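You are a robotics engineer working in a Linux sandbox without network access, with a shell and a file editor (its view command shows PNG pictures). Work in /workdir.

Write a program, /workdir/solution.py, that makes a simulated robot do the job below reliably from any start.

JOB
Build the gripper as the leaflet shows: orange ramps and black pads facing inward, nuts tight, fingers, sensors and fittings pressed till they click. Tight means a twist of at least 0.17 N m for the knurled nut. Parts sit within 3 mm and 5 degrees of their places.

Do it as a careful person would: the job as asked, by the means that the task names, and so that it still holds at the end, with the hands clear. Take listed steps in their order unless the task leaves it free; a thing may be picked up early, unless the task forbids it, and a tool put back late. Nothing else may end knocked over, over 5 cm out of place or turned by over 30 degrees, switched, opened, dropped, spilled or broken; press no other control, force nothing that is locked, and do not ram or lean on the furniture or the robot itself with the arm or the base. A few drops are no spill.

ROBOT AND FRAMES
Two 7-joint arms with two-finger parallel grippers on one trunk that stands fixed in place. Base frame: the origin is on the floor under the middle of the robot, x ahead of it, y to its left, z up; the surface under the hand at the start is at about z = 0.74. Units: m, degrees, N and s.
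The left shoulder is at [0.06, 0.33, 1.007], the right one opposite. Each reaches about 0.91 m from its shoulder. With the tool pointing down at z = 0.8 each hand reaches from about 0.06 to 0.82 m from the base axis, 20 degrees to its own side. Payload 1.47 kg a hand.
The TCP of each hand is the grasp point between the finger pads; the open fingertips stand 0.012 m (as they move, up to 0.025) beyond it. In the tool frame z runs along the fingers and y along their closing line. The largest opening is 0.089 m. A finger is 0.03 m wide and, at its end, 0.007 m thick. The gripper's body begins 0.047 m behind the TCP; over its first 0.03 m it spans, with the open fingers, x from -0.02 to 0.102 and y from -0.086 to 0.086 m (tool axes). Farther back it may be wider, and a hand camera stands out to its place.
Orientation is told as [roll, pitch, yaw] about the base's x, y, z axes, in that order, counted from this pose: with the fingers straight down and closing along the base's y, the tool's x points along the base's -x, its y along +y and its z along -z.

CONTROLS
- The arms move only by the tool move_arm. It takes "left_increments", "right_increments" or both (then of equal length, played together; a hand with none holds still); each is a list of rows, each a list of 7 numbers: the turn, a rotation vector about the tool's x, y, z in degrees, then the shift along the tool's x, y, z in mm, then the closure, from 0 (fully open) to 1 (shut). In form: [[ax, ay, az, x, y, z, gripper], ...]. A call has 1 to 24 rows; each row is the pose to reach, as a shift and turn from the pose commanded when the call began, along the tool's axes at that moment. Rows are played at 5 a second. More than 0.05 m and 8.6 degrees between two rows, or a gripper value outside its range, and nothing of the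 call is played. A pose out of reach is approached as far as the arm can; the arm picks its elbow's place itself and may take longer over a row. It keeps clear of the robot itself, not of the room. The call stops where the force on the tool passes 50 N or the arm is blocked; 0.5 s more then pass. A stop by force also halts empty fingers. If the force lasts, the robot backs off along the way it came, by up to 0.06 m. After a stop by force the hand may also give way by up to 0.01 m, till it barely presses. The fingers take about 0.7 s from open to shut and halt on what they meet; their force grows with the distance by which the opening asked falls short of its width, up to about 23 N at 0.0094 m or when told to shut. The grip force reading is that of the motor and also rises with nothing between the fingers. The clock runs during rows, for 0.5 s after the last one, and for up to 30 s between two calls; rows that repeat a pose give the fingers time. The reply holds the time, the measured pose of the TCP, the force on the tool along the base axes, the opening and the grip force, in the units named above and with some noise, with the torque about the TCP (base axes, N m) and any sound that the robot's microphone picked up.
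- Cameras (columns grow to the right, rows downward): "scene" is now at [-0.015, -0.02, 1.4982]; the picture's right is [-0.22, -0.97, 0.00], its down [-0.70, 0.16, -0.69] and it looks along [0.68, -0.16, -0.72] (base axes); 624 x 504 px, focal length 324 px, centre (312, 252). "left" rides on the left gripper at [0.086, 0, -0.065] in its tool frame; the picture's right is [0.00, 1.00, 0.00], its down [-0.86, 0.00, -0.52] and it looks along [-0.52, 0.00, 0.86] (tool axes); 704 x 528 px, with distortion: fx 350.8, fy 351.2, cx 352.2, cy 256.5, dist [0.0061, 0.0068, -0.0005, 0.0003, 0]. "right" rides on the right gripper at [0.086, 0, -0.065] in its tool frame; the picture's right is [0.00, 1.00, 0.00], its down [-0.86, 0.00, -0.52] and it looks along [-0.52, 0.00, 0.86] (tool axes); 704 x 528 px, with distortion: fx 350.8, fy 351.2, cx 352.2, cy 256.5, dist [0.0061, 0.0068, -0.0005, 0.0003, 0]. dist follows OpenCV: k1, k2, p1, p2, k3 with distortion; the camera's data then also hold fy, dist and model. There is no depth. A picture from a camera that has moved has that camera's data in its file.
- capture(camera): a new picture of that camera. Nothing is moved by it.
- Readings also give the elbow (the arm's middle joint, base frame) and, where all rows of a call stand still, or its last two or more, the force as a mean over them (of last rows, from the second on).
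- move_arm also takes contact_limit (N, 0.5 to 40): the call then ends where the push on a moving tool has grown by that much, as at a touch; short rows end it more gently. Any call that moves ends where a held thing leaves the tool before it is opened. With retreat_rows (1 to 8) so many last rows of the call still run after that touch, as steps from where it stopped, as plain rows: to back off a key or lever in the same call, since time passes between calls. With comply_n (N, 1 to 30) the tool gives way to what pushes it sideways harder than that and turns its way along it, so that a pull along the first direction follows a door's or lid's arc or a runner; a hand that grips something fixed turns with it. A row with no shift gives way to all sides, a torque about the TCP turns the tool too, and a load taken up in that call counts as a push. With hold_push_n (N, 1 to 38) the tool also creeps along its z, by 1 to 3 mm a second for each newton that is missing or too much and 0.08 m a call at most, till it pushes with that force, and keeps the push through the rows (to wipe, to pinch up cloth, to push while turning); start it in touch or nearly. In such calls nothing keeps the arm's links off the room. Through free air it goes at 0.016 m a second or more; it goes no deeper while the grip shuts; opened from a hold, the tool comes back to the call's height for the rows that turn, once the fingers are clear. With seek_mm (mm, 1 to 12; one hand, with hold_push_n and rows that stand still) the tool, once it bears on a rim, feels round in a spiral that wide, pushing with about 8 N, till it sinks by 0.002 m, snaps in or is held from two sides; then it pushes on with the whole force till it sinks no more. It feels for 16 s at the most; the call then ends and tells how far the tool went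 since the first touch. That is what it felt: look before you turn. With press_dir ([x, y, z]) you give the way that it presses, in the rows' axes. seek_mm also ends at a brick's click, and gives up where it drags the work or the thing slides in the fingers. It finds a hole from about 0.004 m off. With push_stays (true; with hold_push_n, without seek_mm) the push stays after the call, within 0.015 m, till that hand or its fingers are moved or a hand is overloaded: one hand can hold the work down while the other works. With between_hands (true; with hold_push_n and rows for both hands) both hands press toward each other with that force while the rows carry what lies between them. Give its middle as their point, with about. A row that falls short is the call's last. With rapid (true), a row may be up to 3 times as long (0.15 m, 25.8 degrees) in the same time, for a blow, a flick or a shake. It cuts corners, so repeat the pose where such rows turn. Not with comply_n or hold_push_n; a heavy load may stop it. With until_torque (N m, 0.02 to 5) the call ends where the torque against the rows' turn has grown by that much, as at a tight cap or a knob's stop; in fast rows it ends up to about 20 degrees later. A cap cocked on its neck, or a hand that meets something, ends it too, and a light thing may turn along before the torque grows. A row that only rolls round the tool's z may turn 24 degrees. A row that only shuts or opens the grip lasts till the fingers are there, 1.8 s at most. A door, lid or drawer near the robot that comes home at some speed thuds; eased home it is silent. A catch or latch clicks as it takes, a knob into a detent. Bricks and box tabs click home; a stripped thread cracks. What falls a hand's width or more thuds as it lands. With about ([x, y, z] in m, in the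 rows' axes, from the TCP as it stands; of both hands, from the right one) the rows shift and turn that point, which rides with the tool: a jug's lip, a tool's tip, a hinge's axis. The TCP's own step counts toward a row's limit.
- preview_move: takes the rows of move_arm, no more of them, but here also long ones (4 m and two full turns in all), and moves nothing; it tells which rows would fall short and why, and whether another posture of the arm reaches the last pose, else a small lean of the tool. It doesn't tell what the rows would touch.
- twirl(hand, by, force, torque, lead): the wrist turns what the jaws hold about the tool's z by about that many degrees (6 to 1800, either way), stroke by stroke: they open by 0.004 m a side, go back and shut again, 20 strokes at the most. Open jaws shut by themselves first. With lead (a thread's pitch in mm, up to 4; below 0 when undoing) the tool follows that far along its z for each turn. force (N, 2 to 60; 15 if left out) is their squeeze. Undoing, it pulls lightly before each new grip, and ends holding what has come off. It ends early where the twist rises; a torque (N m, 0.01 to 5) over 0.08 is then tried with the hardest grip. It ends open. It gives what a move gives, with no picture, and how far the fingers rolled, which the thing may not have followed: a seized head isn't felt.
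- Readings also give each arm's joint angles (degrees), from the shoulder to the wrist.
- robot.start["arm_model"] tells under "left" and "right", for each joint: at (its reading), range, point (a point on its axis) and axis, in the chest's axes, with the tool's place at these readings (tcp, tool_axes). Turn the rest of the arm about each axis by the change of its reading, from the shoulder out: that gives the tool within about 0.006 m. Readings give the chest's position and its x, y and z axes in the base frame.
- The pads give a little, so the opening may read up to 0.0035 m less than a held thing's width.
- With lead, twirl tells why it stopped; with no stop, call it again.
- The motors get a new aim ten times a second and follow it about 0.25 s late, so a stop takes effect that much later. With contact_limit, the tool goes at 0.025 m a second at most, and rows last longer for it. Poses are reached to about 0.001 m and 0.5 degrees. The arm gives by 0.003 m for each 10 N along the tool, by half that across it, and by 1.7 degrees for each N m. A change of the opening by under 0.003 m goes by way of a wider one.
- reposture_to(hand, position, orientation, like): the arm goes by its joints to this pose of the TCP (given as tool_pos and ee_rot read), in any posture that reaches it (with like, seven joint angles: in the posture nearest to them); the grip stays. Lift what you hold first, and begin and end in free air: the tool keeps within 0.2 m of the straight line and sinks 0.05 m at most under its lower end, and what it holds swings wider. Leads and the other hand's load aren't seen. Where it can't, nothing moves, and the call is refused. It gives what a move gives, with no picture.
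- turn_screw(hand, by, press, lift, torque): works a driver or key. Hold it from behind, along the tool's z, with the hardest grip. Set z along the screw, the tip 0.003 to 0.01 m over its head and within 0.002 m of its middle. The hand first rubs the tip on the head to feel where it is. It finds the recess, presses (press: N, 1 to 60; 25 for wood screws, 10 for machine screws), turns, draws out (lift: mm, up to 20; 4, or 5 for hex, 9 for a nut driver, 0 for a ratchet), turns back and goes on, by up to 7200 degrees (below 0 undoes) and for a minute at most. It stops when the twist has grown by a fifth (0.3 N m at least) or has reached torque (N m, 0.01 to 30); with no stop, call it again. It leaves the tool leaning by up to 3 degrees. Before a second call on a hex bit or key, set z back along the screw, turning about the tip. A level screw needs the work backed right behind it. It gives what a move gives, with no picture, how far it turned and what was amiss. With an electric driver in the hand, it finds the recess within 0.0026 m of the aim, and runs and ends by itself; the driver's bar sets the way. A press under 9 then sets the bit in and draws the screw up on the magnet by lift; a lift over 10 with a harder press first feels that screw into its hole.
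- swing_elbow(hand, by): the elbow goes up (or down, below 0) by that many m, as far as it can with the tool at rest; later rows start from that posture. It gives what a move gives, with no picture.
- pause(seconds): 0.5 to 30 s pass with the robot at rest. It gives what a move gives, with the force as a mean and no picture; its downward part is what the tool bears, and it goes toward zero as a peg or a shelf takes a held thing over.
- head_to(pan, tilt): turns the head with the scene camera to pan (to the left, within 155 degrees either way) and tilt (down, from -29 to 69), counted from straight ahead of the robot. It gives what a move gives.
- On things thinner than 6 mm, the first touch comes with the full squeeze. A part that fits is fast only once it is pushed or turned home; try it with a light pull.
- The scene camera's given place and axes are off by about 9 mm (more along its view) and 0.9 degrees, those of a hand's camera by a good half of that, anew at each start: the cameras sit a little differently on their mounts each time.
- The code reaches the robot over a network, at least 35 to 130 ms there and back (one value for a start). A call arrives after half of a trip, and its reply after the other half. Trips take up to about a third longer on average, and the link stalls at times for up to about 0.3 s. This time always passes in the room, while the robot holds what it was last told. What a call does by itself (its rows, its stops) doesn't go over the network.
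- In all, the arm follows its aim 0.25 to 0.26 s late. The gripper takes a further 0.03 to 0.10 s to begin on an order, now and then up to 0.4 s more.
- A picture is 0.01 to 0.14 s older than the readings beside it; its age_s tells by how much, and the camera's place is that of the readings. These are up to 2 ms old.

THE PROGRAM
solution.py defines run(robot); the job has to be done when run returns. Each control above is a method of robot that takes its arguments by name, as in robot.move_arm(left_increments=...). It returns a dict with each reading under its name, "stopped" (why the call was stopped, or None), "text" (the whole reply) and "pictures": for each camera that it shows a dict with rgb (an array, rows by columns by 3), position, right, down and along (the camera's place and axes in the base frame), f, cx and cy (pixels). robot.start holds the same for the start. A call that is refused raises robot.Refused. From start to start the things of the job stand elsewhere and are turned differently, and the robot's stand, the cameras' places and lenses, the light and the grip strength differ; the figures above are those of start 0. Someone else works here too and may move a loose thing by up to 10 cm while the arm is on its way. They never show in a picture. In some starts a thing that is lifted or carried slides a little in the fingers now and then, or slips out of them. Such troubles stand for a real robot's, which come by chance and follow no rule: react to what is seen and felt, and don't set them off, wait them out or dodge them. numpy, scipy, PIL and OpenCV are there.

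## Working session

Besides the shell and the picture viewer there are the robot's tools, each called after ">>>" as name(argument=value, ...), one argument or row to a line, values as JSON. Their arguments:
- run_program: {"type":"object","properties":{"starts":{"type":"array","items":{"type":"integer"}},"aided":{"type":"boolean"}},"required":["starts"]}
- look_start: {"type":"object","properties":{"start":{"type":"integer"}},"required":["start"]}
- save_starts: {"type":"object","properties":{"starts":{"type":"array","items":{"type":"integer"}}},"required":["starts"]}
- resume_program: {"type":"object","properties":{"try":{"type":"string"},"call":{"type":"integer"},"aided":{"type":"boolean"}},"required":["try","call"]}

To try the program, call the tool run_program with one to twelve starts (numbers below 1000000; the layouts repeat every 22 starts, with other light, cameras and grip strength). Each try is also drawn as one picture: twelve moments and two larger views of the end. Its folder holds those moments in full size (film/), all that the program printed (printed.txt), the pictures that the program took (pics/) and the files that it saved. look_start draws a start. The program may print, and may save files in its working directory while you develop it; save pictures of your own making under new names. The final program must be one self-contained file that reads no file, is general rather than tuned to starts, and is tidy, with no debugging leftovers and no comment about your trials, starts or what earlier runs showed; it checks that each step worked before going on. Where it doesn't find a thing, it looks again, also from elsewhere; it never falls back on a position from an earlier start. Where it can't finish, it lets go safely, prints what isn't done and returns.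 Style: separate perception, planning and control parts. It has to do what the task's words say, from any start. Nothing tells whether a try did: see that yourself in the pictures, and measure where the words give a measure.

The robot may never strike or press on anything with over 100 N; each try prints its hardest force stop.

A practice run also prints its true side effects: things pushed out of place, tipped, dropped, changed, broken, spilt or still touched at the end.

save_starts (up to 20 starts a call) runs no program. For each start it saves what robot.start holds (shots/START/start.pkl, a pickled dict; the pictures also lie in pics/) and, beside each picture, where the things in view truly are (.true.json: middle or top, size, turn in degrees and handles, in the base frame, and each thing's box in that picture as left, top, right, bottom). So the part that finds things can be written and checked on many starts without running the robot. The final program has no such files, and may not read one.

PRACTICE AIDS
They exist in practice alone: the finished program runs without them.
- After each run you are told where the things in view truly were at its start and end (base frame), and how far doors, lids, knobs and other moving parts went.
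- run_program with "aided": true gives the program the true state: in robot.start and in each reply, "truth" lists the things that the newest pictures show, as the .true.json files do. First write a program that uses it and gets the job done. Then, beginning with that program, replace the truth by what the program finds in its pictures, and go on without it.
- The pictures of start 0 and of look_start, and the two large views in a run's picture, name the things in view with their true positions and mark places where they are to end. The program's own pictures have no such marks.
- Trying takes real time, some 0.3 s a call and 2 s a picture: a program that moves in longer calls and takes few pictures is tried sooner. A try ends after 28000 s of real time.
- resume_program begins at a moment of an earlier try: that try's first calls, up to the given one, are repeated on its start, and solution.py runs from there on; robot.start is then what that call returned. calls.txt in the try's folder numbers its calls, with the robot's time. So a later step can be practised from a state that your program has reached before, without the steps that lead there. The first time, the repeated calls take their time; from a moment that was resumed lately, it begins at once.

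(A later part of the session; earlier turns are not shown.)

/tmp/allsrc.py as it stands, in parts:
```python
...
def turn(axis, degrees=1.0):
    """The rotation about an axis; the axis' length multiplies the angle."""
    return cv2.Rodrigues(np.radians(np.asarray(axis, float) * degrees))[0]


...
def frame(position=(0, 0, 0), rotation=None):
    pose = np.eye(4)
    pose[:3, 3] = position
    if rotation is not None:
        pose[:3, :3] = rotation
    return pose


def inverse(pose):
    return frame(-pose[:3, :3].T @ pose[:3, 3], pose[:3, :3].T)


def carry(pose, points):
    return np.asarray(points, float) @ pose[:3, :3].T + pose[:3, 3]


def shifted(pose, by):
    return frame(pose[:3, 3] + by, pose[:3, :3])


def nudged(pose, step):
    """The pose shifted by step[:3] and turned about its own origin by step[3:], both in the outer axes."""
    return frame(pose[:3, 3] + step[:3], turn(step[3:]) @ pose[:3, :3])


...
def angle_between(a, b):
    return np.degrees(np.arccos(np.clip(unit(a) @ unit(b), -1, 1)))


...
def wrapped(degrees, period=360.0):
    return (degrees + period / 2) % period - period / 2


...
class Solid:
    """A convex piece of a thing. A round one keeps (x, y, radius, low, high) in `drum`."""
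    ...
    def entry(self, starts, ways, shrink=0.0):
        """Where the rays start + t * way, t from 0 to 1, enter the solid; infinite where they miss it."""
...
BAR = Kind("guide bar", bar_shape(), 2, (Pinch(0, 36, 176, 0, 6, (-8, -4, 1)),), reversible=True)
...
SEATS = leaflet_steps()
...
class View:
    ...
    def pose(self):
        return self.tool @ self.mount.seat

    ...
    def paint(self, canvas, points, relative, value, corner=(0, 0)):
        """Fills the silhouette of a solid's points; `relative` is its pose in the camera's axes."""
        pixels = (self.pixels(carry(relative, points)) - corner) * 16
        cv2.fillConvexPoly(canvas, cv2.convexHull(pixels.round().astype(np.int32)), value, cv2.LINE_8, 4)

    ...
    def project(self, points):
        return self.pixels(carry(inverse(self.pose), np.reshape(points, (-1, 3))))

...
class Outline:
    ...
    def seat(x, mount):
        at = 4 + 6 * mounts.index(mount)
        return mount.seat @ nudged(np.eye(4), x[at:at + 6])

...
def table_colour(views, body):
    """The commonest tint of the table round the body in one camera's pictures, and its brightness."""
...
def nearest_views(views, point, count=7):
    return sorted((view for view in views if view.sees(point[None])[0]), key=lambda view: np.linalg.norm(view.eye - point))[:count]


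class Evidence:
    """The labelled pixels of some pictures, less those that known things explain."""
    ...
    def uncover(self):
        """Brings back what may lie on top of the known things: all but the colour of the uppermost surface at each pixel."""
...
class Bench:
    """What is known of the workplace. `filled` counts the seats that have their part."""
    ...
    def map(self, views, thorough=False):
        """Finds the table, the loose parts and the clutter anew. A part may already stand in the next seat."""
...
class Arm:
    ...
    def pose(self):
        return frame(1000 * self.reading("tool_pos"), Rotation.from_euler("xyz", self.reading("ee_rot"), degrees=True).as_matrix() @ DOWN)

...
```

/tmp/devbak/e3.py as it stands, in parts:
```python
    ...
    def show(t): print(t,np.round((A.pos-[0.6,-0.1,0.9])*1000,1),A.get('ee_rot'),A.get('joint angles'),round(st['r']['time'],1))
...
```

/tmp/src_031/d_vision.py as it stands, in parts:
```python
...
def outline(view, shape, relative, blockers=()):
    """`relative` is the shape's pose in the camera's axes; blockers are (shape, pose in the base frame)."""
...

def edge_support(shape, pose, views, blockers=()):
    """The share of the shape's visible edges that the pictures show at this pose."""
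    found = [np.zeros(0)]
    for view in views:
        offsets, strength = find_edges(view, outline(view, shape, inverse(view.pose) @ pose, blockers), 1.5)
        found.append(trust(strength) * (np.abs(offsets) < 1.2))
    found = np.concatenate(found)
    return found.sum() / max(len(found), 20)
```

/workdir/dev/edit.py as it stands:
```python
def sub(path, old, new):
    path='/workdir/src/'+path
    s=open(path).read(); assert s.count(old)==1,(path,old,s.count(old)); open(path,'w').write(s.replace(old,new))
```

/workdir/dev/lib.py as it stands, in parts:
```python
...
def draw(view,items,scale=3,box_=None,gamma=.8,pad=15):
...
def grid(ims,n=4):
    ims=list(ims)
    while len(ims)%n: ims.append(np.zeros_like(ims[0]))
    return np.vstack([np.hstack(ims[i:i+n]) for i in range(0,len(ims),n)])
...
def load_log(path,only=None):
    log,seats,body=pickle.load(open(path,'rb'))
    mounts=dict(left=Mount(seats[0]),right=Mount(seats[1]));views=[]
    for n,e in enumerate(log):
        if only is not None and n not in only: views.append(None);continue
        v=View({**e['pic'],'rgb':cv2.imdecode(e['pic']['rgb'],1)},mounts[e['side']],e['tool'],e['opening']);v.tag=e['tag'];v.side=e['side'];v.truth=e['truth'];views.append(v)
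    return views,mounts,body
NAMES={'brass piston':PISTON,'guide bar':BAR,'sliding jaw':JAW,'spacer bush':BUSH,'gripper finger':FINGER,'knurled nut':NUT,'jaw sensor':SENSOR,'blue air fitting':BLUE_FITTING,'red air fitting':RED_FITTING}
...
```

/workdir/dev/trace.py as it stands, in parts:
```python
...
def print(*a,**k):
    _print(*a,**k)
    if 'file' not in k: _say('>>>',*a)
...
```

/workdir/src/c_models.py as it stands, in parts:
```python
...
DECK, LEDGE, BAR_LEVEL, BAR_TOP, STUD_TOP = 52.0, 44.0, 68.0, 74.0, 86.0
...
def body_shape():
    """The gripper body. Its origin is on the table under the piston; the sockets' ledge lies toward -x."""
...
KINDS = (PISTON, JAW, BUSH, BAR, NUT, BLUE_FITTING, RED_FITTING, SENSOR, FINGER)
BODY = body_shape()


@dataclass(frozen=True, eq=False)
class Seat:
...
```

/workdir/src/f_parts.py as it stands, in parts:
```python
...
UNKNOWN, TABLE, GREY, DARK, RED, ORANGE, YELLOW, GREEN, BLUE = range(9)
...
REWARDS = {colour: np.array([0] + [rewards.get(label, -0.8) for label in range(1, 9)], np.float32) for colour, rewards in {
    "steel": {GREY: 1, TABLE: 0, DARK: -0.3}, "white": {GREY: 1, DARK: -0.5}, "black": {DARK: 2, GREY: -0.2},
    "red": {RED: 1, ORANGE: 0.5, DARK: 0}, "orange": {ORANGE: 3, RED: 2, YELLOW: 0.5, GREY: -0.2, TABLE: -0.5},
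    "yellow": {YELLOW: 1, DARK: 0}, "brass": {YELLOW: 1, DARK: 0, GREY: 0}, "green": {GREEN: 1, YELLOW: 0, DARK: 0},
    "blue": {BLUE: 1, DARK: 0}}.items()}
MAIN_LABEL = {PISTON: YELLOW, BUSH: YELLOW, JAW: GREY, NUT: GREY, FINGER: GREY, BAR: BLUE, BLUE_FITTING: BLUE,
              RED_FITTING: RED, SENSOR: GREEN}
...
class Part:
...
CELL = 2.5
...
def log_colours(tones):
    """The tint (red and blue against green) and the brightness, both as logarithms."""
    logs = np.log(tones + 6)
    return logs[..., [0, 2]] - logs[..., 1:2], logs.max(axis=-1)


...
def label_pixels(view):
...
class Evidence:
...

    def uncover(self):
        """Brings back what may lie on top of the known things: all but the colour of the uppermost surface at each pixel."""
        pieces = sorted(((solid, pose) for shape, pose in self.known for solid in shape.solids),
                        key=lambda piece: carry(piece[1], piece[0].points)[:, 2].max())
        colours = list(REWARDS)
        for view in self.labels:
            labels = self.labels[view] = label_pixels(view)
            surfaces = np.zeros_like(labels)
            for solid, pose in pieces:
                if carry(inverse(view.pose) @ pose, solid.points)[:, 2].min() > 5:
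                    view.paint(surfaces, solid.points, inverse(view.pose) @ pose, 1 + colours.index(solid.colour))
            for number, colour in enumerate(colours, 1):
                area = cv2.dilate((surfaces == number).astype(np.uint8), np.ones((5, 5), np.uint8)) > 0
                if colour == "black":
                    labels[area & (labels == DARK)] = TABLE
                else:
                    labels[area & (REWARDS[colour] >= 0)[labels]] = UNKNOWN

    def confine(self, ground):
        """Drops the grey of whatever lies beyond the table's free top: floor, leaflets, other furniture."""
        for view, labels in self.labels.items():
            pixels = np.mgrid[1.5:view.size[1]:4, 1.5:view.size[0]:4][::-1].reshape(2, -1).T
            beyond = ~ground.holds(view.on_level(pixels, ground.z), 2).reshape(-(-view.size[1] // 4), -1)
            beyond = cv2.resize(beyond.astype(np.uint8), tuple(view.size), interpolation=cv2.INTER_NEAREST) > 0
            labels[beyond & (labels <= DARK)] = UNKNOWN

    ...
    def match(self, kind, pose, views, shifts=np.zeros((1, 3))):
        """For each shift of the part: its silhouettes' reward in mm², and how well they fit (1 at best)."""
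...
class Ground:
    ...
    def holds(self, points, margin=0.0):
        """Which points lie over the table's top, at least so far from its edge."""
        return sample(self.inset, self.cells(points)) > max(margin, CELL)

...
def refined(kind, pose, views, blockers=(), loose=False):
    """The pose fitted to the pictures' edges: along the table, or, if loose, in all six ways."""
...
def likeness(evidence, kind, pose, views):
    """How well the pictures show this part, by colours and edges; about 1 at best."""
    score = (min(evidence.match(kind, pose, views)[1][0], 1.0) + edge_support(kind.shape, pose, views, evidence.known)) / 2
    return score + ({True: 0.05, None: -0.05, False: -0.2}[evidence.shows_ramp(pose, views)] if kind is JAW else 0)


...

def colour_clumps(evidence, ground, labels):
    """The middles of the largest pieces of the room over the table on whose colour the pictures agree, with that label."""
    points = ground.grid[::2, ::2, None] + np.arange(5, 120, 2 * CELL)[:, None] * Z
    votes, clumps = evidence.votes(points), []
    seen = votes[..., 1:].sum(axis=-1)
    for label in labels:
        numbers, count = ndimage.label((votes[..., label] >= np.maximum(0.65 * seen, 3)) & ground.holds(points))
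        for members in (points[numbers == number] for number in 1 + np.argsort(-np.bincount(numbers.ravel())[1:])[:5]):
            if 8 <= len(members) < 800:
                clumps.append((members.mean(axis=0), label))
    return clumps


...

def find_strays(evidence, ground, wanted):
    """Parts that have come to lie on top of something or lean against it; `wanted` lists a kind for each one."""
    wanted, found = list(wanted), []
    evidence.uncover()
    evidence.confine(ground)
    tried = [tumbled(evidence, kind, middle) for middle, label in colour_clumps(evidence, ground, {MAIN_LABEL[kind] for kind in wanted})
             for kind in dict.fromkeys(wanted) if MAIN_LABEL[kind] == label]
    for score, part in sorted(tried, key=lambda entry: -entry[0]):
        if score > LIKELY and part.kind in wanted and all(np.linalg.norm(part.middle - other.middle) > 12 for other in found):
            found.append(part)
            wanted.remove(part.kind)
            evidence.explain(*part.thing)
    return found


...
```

View /tmp/show.png

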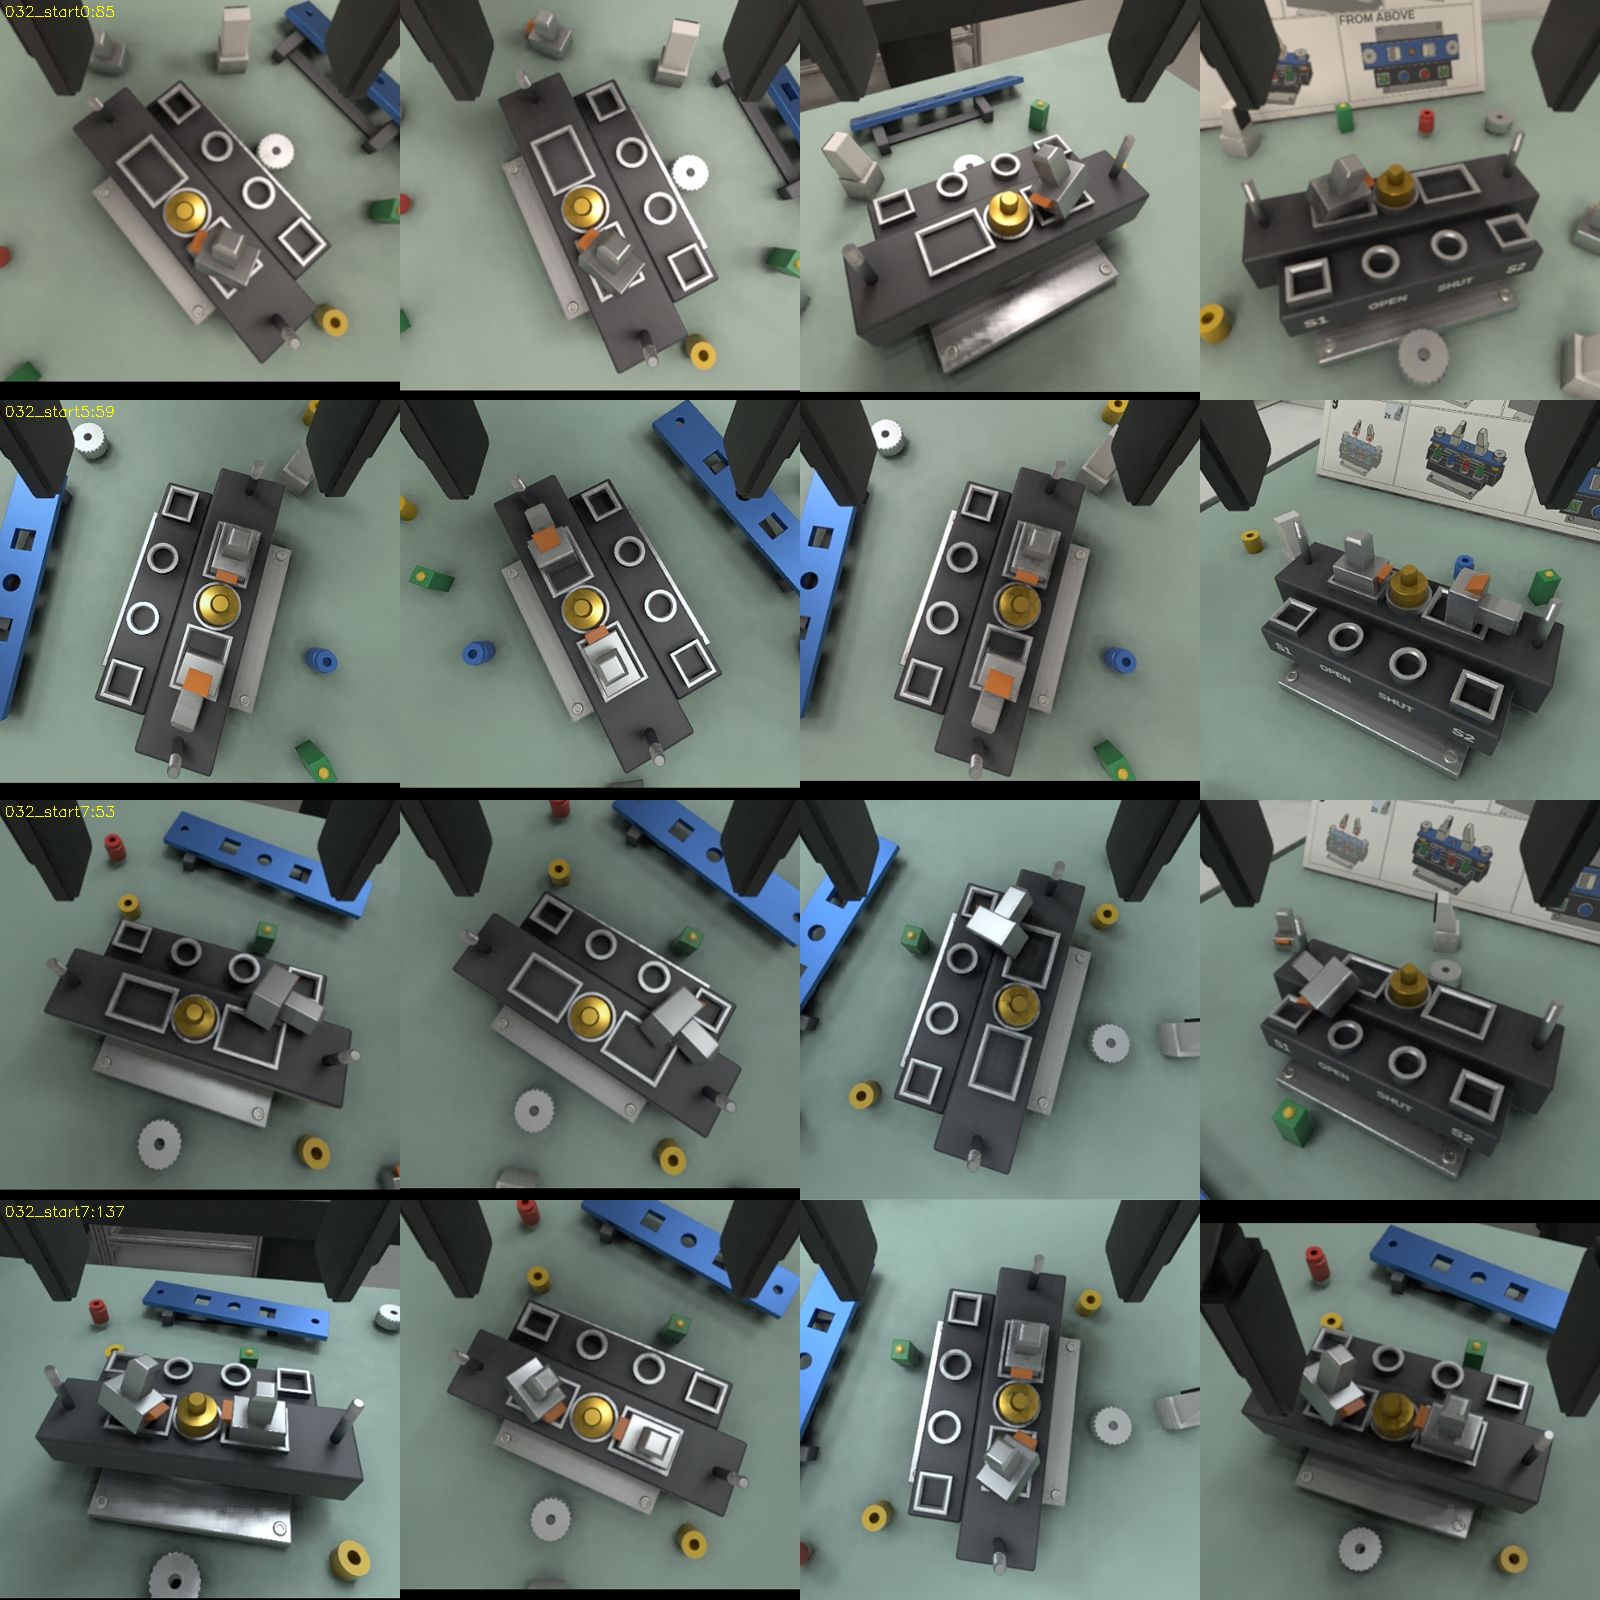

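```bash
cd /workdir && cat > dev/strays.py <<'EOF'
exec(open('/workdir/dev/lib.py').read())
import time
CASES=[('032_start0',85,1),('032_start5',59,2),('032_start7',53,1),('032_start7',137,2),('032_start4',127,6),('032_start15',146,5),('032_start21',121,8),('032_start21',298,13),('032_start0',51,0),('032_start4',80,3),('032_start15',108,4)]
def load_case(i):
    run,last,filled=CASES[i]
    views,mounts,body=load_log(f'/workdir/runs/{run}/log.pkl',range(last-27,last+1));vs=[v for v in views if v]
    b=Bench(body,filled=filled);seat=SEATS[filled];tr=[]
    for v in vs:
        for t in v.truth or []:
            if NAMES.get(t['name']) is seat.kind:
                c=np.array(t['centre'])*1000
                if not any(np.linalg.norm(c-o)<2 for o,_ in tr): tr.append((c,t))
    tr=[(c,t) for c,t in tr if c[2]>body[2,3]+40 and all(np.linalg.norm(c-carry(body@s.pose,s.kind.shape.middle))>3 for s in SEATS[:filled])]
    return vs,b,tr
if __name__=='__main__':
    rows=[];_t=tumbled
    def tumbled(ev,kind,middle,*a):
        t=time.time();r=_t(ev,kind,middle,*a)
        print(f'     tumbled {kind.name} {(middle-b.body[:3,3]).round()} -> {r[0]:.2f}',r[1] and (r[1].middle-b.body[:3,3]).round(),r[1] and r[1].pose[:3,2],f'{time.time()-t:.0f}s');return r
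    for i in map(int,sys.argv[1:]) if len(sys.argv)>1 else range(len(CASES)):
        vs,b,tr=load_case(i);print(i,CASES[i],[((c-b.body[:3,3]).round(1),t['yaw'],t['tilt']) for c,t in tr])
        t=time.time();b.map(vs,thorough=True)
        got=[p for p in b.loose if tr and np.linalg.norm(p.middle-tr[0][0])<25]
        print('   missing',[k.name for k in b.missing],'got',[(p.kind.name,(p.middle-tr[0][0]).round(1),round(angle_between(p.pose[:3,2],Z))) for p in got],f'{time.time()-t:.0f}s',flush=True)
        c=tr[0][0]
        for v in nearest_views(vs,c,6)[::2]:
            p=v.project(c)[0];h=(100 if SEATS[b.filled].kind is BAR else 40)*350/np.linalg.norm(v.eye-c);rows.append(cv2.resize(draw(v,[g.thing for g in got],260,(p[0]-h,p[1]-h,p[0]+h,p[1]+h)),(260,260)))
    cv2.imwrite('/tmp/show.png',grid(rows,6))
EOF
cat > /tmp/lab.py <<'EOF'
__name__='x'
exec(open('/workdir/dev/strays.py').read())
PAL=np.array([(255,0,255),(120,170,120),(220,220,220),(0,0,0),(0,0,255),(0,128,255),(0,255,255),(0,160,0),(255,60,0)],'u1')
rows=[]
for i in map(int,sys.argv[1:]):
    vs,b,tr=load_case(i);c=tr[0][0]
    for mount in {v.mount for v in vs}: mount.table_tint,mount.table_brightness=table_colour([v for v in vs if v.mount is mount],b.body)
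    near=nearest_views(vs,c,6);ev=Evidence(near,b.assembly);ev.uncover()
    for v in near[::2]:
        p=v.project(c)[0];h=60*350/np.linalg.norm(v.eye-c);bx=(p[0]-h,p[1]-h,p[0]+h,p[1]+h)
        rows.append(cv2.resize(draw(v,[],260,bx),(260,260)));v.rgb=PAL[ev.labels[v]][...,::-1];rows.append(cv2.resize(draw(v,[],260,bx,1),(260,260)))
cv2.imwrite('/tmp/show.png',grid(rows,6))
EOF
python /tmp/lab.py 0 2 3 4 6 7
```

```text
(no output)
```

View /tmp/show.png

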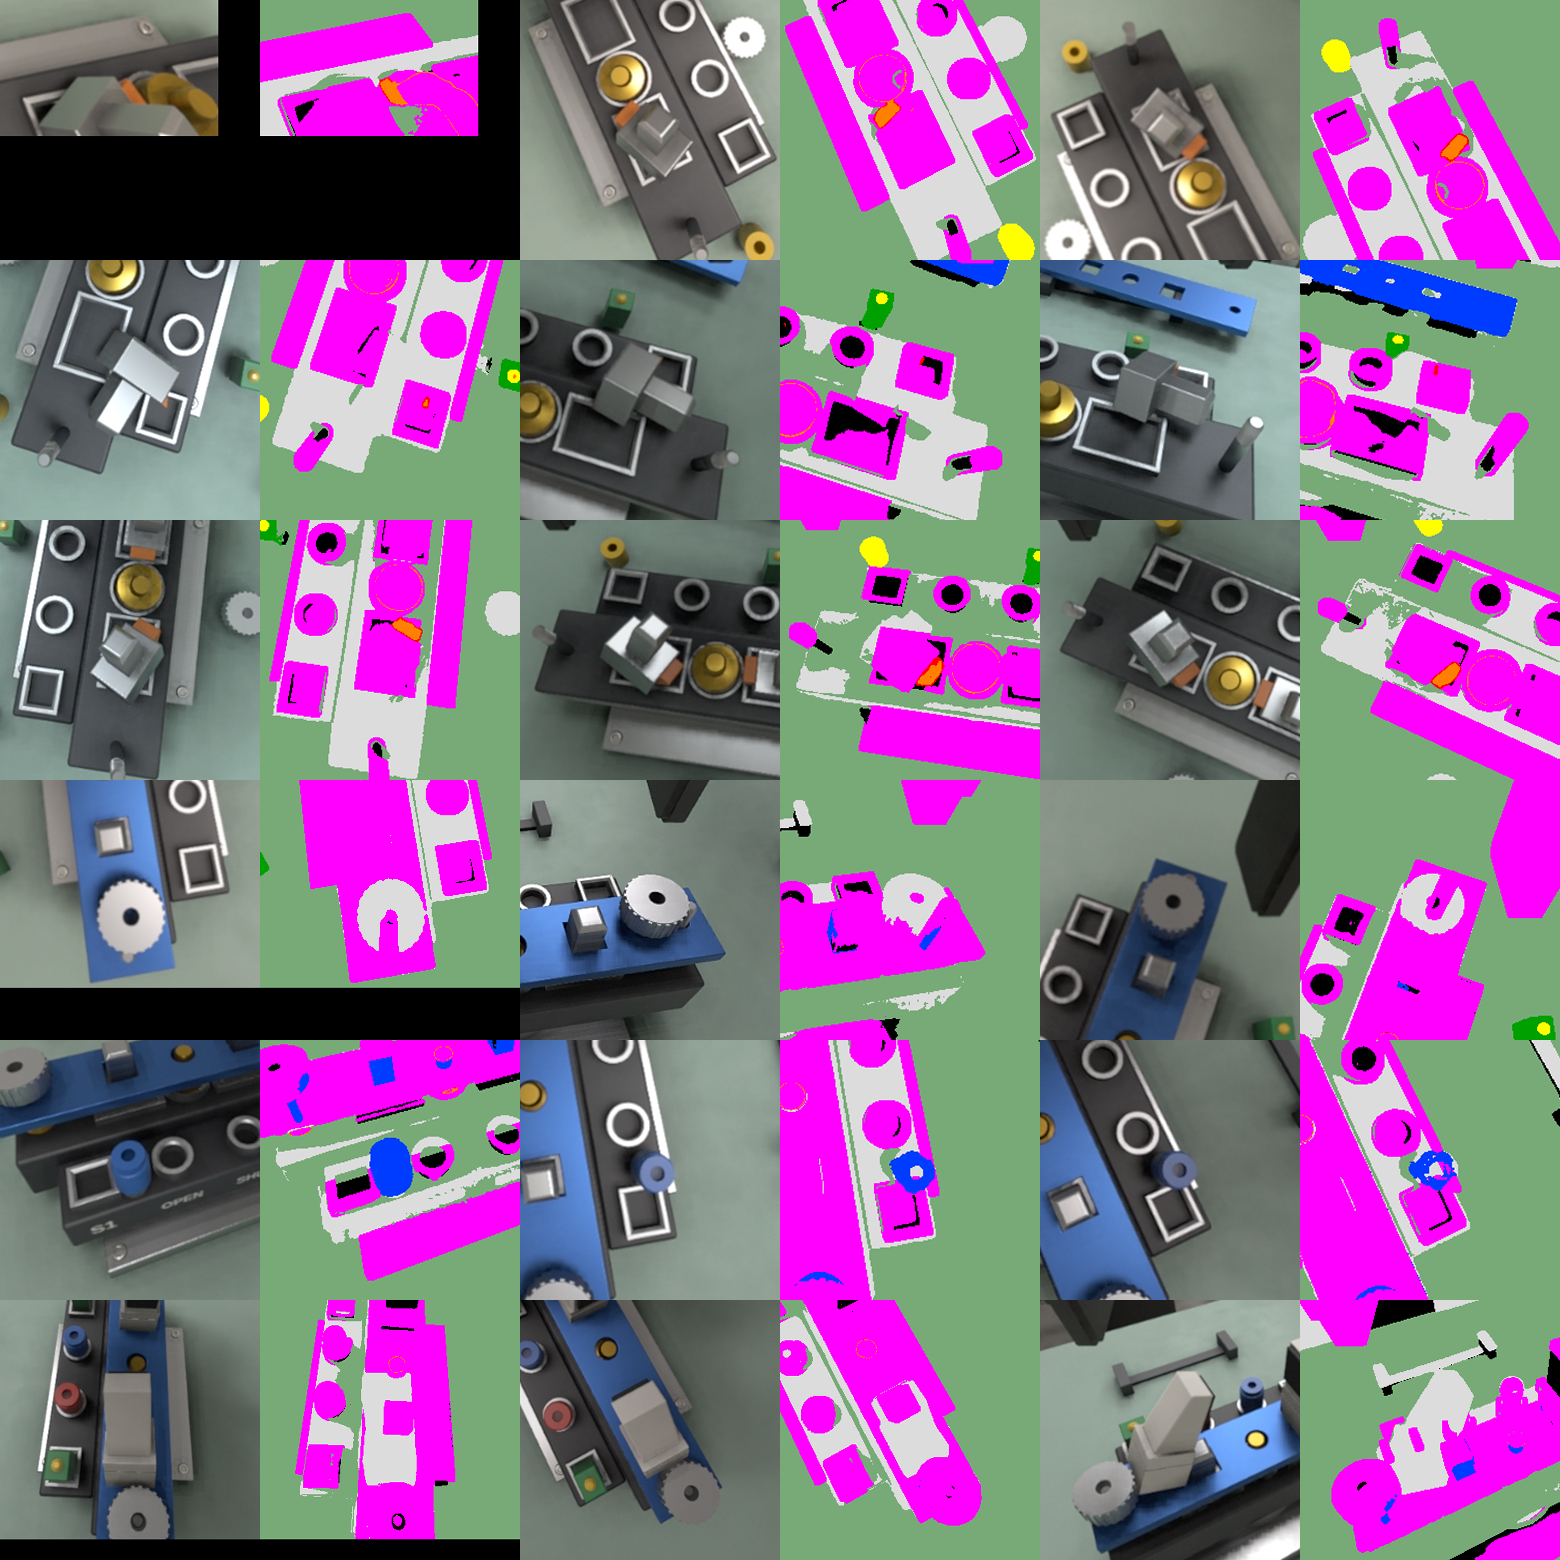

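```bash
cd /workdir && cp -r src /tmp/src_032 && python - <<'EOF'
exec(open('dev/edit.py').read())
old=open('src/f_parts.py').read()
a=old.index('    def uncover(self):');b=old.index('    def confine(self')
new='''    def uncover(self):
        """Brings back what may lie on top of the known things: whatever differs from the uppermost surface at each pixel."""
        pieces = [(solid, pose) for shape, pose in self.known for solid in shape.solids + (SOCKET_FLOORS if shape is BODY else [])]
        pieces.sort(key=lambda piece: carry(piece[1], piece[0].points)[:, 2].max())
        colours = list(REWARDS)
        for view, labels in self.labels.items():
            seen, surfaces = label_pixels(view), np.zeros_like(labels)
            for solid, pose in pieces:
                if carry(inverse(view.pose) @ pose, solid.points)[:, 2].min() > 5:
                    view.paint(surfaces, solid.points, inverse(view.pose) @ pose, 1 + colours.index(solid.colour))
            black, brightness = (surfaces == 1 + colours.index("black")) & view.open_sight, log_colours(view.tones)[1]
            if black.any():
                labels[black & (seen <= DARK)] = np.where(brightness > np.median(brightness[black]) + 0.25, GREY, TABLE)[black & (seen <= DARK)]
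            for number, colour in enumerate(colours, 1):
                area = surfaces == number
                if colour in ("steel", "white"):
                    labels[(cv2.dilate(area.astype(np.uint8), np.ones((4, 4), np.uint8)) > 0) & (seen <= DARK)] = UNKNOWN
                elif colour != "black":
                    area = cv2.erode(area.astype(np.uint8), np.ones((4, 4), np.uint8)) > 0
                    labels[area] = np.where(REWARDS[colour][seen] > 0, TABLE * (colour != "blue"), seen)[area]

'''
open('src/f_parts.py','w').write(old[:a]+new+old[b:])
sub('c_models.py','''BODY = body_shape()
''','''BODY = body_shape()
SOCKET_FLOORS = [Solid(solid.points - (solid.points - solid.points.mean(axis=0)) * np.r_[8 / np.ptp(solid.points, axis=0)[:2], 0.98]
                       + np.ptp(solid.points[:, 2]) / 2 * Z, "black") for solid in BODY.solids[4:] if solid.bounds[1][2] < BAR_LEVEL]
''')
EOF
python /tmp/lab.py 0 2 3 4 6 7
```

```text
(no output)
```

View /tmp/show.png

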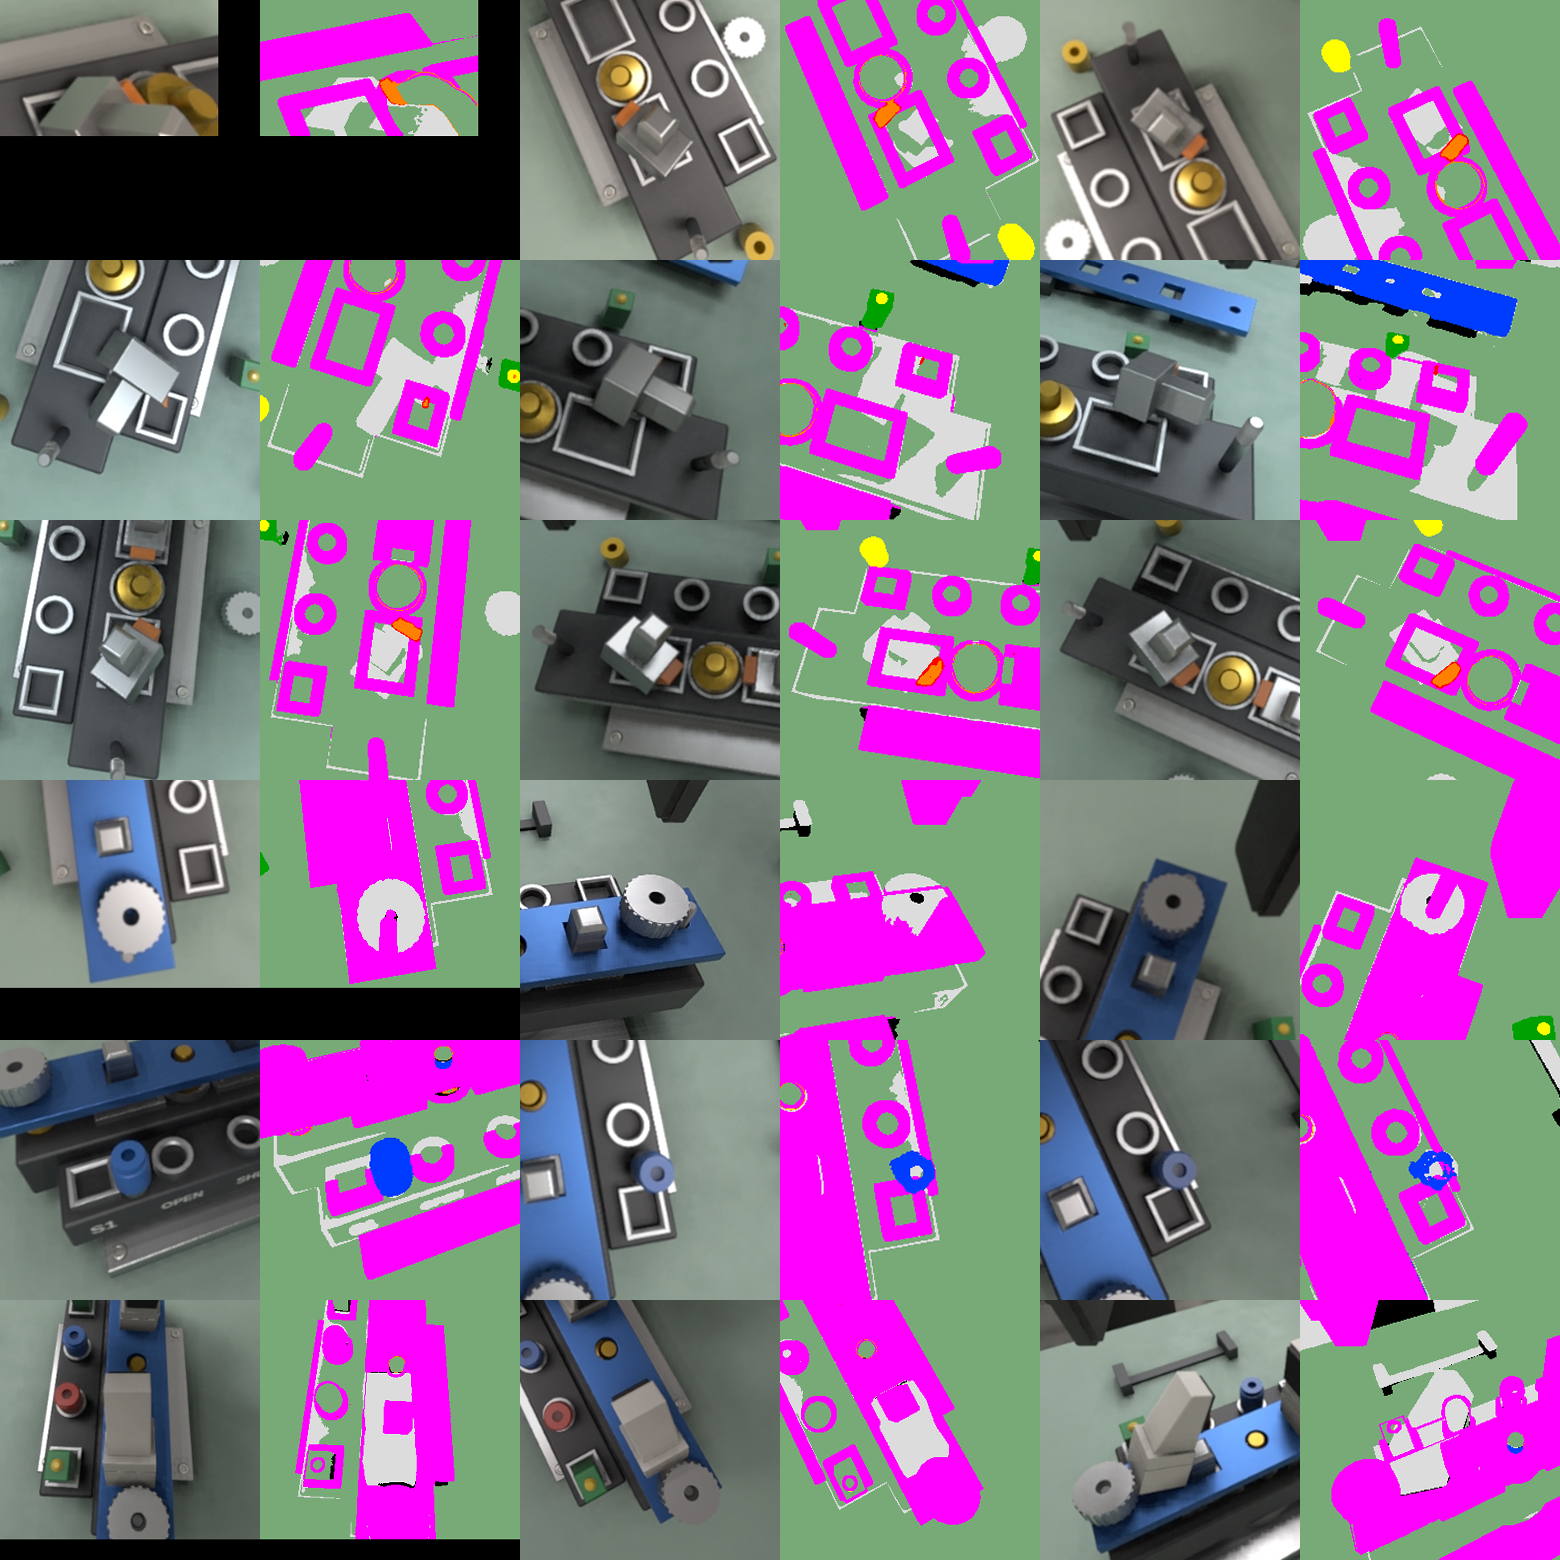

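```bash
cd /workdir && python - <<'EOF'
exec(open('dev/edit.py').read())
sub('d_vision.py','''

def edge_support(''','''
@functools.lru_cache(maxsize=8)
def edge_distances(view):
    """For each of eight bearings of an edge's normal, how far each pixel is from such an edge."""
    slopes = [cv2.Sobel(np.log(view.tones + 25), cv2.CV_32F, *order) for order in ((1, 0), (0, 1))]
    edges = cv2.Canny(*((1000 * slope).astype(np.int16) for slope in slopes), 120, 240, L2gradient=True) > 0
    across, down = slopes
    normals = np.degrees(np.arctan2(2 * (across * down).sum(axis=2), (across ** 2 - down ** 2).sum(axis=2))) / 2
    return np.array([cv2.distanceTransform((~edges | (np.abs(wrapped(normals - angle, 180)) > 22)).astype(np.uint8), cv2.DIST_L2, 3)
                     for angle in np.arange(0, 180, 22.5)])


def edge_nearness(shape, pose, views, shifts, slack):
    """For each shift of the shape, the share of its edges that lie within about so many mm of like edges in the pictures."""
    middle, near = carry(pose, shape.middle), [np.zeros((len(shifts), 0))]
    for view in views:
        line, scale = outline(view, shape, inverse(view.pose) @ pose), np.linalg.norm(view.eye - middle) / view.focal[0]
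        bearings = np.rint(np.degrees(np.arctan2(line.normals[:, 1], line.normals[:, 0])) / 22.5).astype(int) % 8
        pixels = np.clip(np.rint(line.pixels + (view.project(middle + shifts) - view.project(middle))[:, None]), 0, view.size - 1).astype(int)
        near.append(np.exp(-(edge_distances(view)[bearings, pixels[..., 1], pixels[..., 0]] * (scale / slack)) ** 2))
    near = np.hstack(near)
    return near.sum(axis=1) / max(near.shape[1], 20)


def edge_support(''')
old=open('src/f_parts.py').read()
a=old.index('def colour_clumps');b=old.index('def find_strays')
new='''def colour_clumps(evidence, ground, label):
    """The largest pieces of the room over the table on whose colour the pictures agree, as points."""
    points = ground.grid[::2, ::2, None] + np.arange(5, 120, 2 * CELL)[:, None] * Z
    points = points[:, :, :]
    votes = evidence.votes(points)
    agreed = votes[..., label] >= np.maximum(0.6 * votes[..., 1:].sum(axis=-1), 3)
    numbers = ndimage.label(agreed & ground.holds(points, 15))[0]
    clumps = (points[numbers == number] for number in 1 + np.argsort(-np.bincount(numbers.ravel())[1:])[:6])
    return [clump for clump in clumps if len(clump) >= 5]


def tumbled(evidence, kind, middle):
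    """The part, however it may lean, that best explains the pictures round a point, with how well it does."""
    views, chance, centred = nearest_views(evidence.labels, middle), np.random.default_rng(0), frame(-kind.shape.middle)
    places = [frame(middle, rotation) for rotation in Rotation.random(1200 // kind.symmetry if kind.symmetry else 120, chance).as_matrix()]
    for leeway, count, slack, spread in ((8, 5, 2.5, 12), (3, 3, 1.6, 6), (1.5, 3, 1.1, 3), (0.8, 3, 0.8, 0)):
        shifts, ranked = np.array(list(itertools.product(np.linspace(-leeway, leeway, count), repeat=3))), []
        for place in places:
            scores = edge_nearness(kind.shape, place @ centred, views[:6], shifts, slack)
            ranked.append((scores.max(), shifted(place, shifts[scores.argmax()])))
        best = []
        for _, place in sorted(ranked, key=lambda entry: -entry[0]):
            if len(best) < 4 + 2 * spread and all(np.linalg.norm(carry(place, kind.shape.points) - carry(other, kind.shape.points), axis=1).max() > 2 * slack for other in best):
                best.append(place)
        places = best + [nudged(place, np.r_[0, 0, 0, chance.normal(0, spread, 3)]) for place in best * 10]
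    found = []
    for place in best:
        pose = (place @ frame(rotation=turn(X, 180)) if kind.reversible and place[2, 2] < 0 else place) @ centred
        for _ in range(2):
            pose = refined(kind, pose, views, evidence.known, loose=True)
        found.append((likeness(evidence, kind, pose, views), Part(kind, pose)))
    return max(found, key=lambda entry: entry[0])


'''
open('src/f_parts.py','w').write(old[:a]+new+old[b:])
sub('f_parts.py','''    tried = [tumbled(evidence, kind, middle) for middle, label in colour_clumps(evidence, ground, {MAIN_LABEL[kind] for kind in wanted})
             for kind in dict.fromkeys(wanted) if MAIN_LABEL[kind] == label]''','''    tried = [tumbled(evidence, kind, clump.mean(axis=0)) for kind in dict.fromkeys(wanted)
             for clump in colour_clumps(evidence, ground, MAIN_LABEL[kind])]''')
EOF
cat > /tmp/t1.py <<'EOF'
__name__='x'
exec(open('/workdir/dev/strays.py').read())
rows=[]
for i in map(int,sys.argv[1:]):
    vs,b,tr=load_case(i);c=tr[0][0];kind=SEATS[b.filled].kind
    for mount in {v.mount for v in vs}: mount.table_tint,mount.table_brightness=table_colour([v for v in vs if v.mount is mount],b.body)
    ev=Evidence(vs,b.assembly);ev.uncover();t=time.time()
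    s,p=tumbled(ev,kind,c+(4,-4,4));views=nearest_views(vs,c)
    print(i,kind.name,f'{s:.2f}',(p.middle-c).round(1),round(angle_between(p.pose[:3,2],Z)),tr[0][1]['tilt'],f'edge {edge_support(kind.shape,p.pose,views,ev.known):.2f} sil {ev.match(kind,p.pose,views)[1][0]:.2f} {time.time()-t:.0f}s',flush=True)
    for v in views[:6:2]:
        q=v.project(c)[0];h=40*350/np.linalg.norm(v.eye-c);rows.append(cv2.resize(draw(v,[p.thing],260,(q[0]-h,q[1]-h,q[0]+h,q[1]+h)),(260,260)))
cv2.imwrite('/tmp/show.png',grid(rows,6))
EOF
python /tmp/t1.py 0 1 2 3 4 6 7 8 9 10
```

```text
0 jaw 0.91 [0.2 0.3 0.4] 23 24 edge 0.72 sil 1.10 14s
1 jaw 0.93 [ 0.6 -0.1 -0.2] 89 90 edge 0.75 sil 1.28 14s
2 jaw 0.73 [ 0.4 -0.4  0.4] 83 82 edge 0.73 sil 0.83 14s
3 jaw 0.93 [-0.6 -0.5 -0. ] 25 25 edge 0.75 sil 1.20 13s
4 nut 0.89 [-0.5 -0.   0.5] 1 0 edge 0.84 sil 0.94 4s
6 blue fitting 0.82 [-0.5 -0.4  0. ] 1 0 edge 0.84 sil 0.80 4s
7 finger 0.82 [-0.3 -0.5 -0.2] 25 25 edge 0.78 sil 0.87 13s
8 piston 0.90 [ 0.3  0.4 -9.6] 179 0 edge 0.90 sil 0.90 4s
9 bush 0.95 [-0.3 -0.2  0.1] 45 136 edge 0.95 sil 0.96 3s
10 bush 0.94 [0.3 0.  0.2] 0 0 edge 0.98 sil 0.91 3s
```

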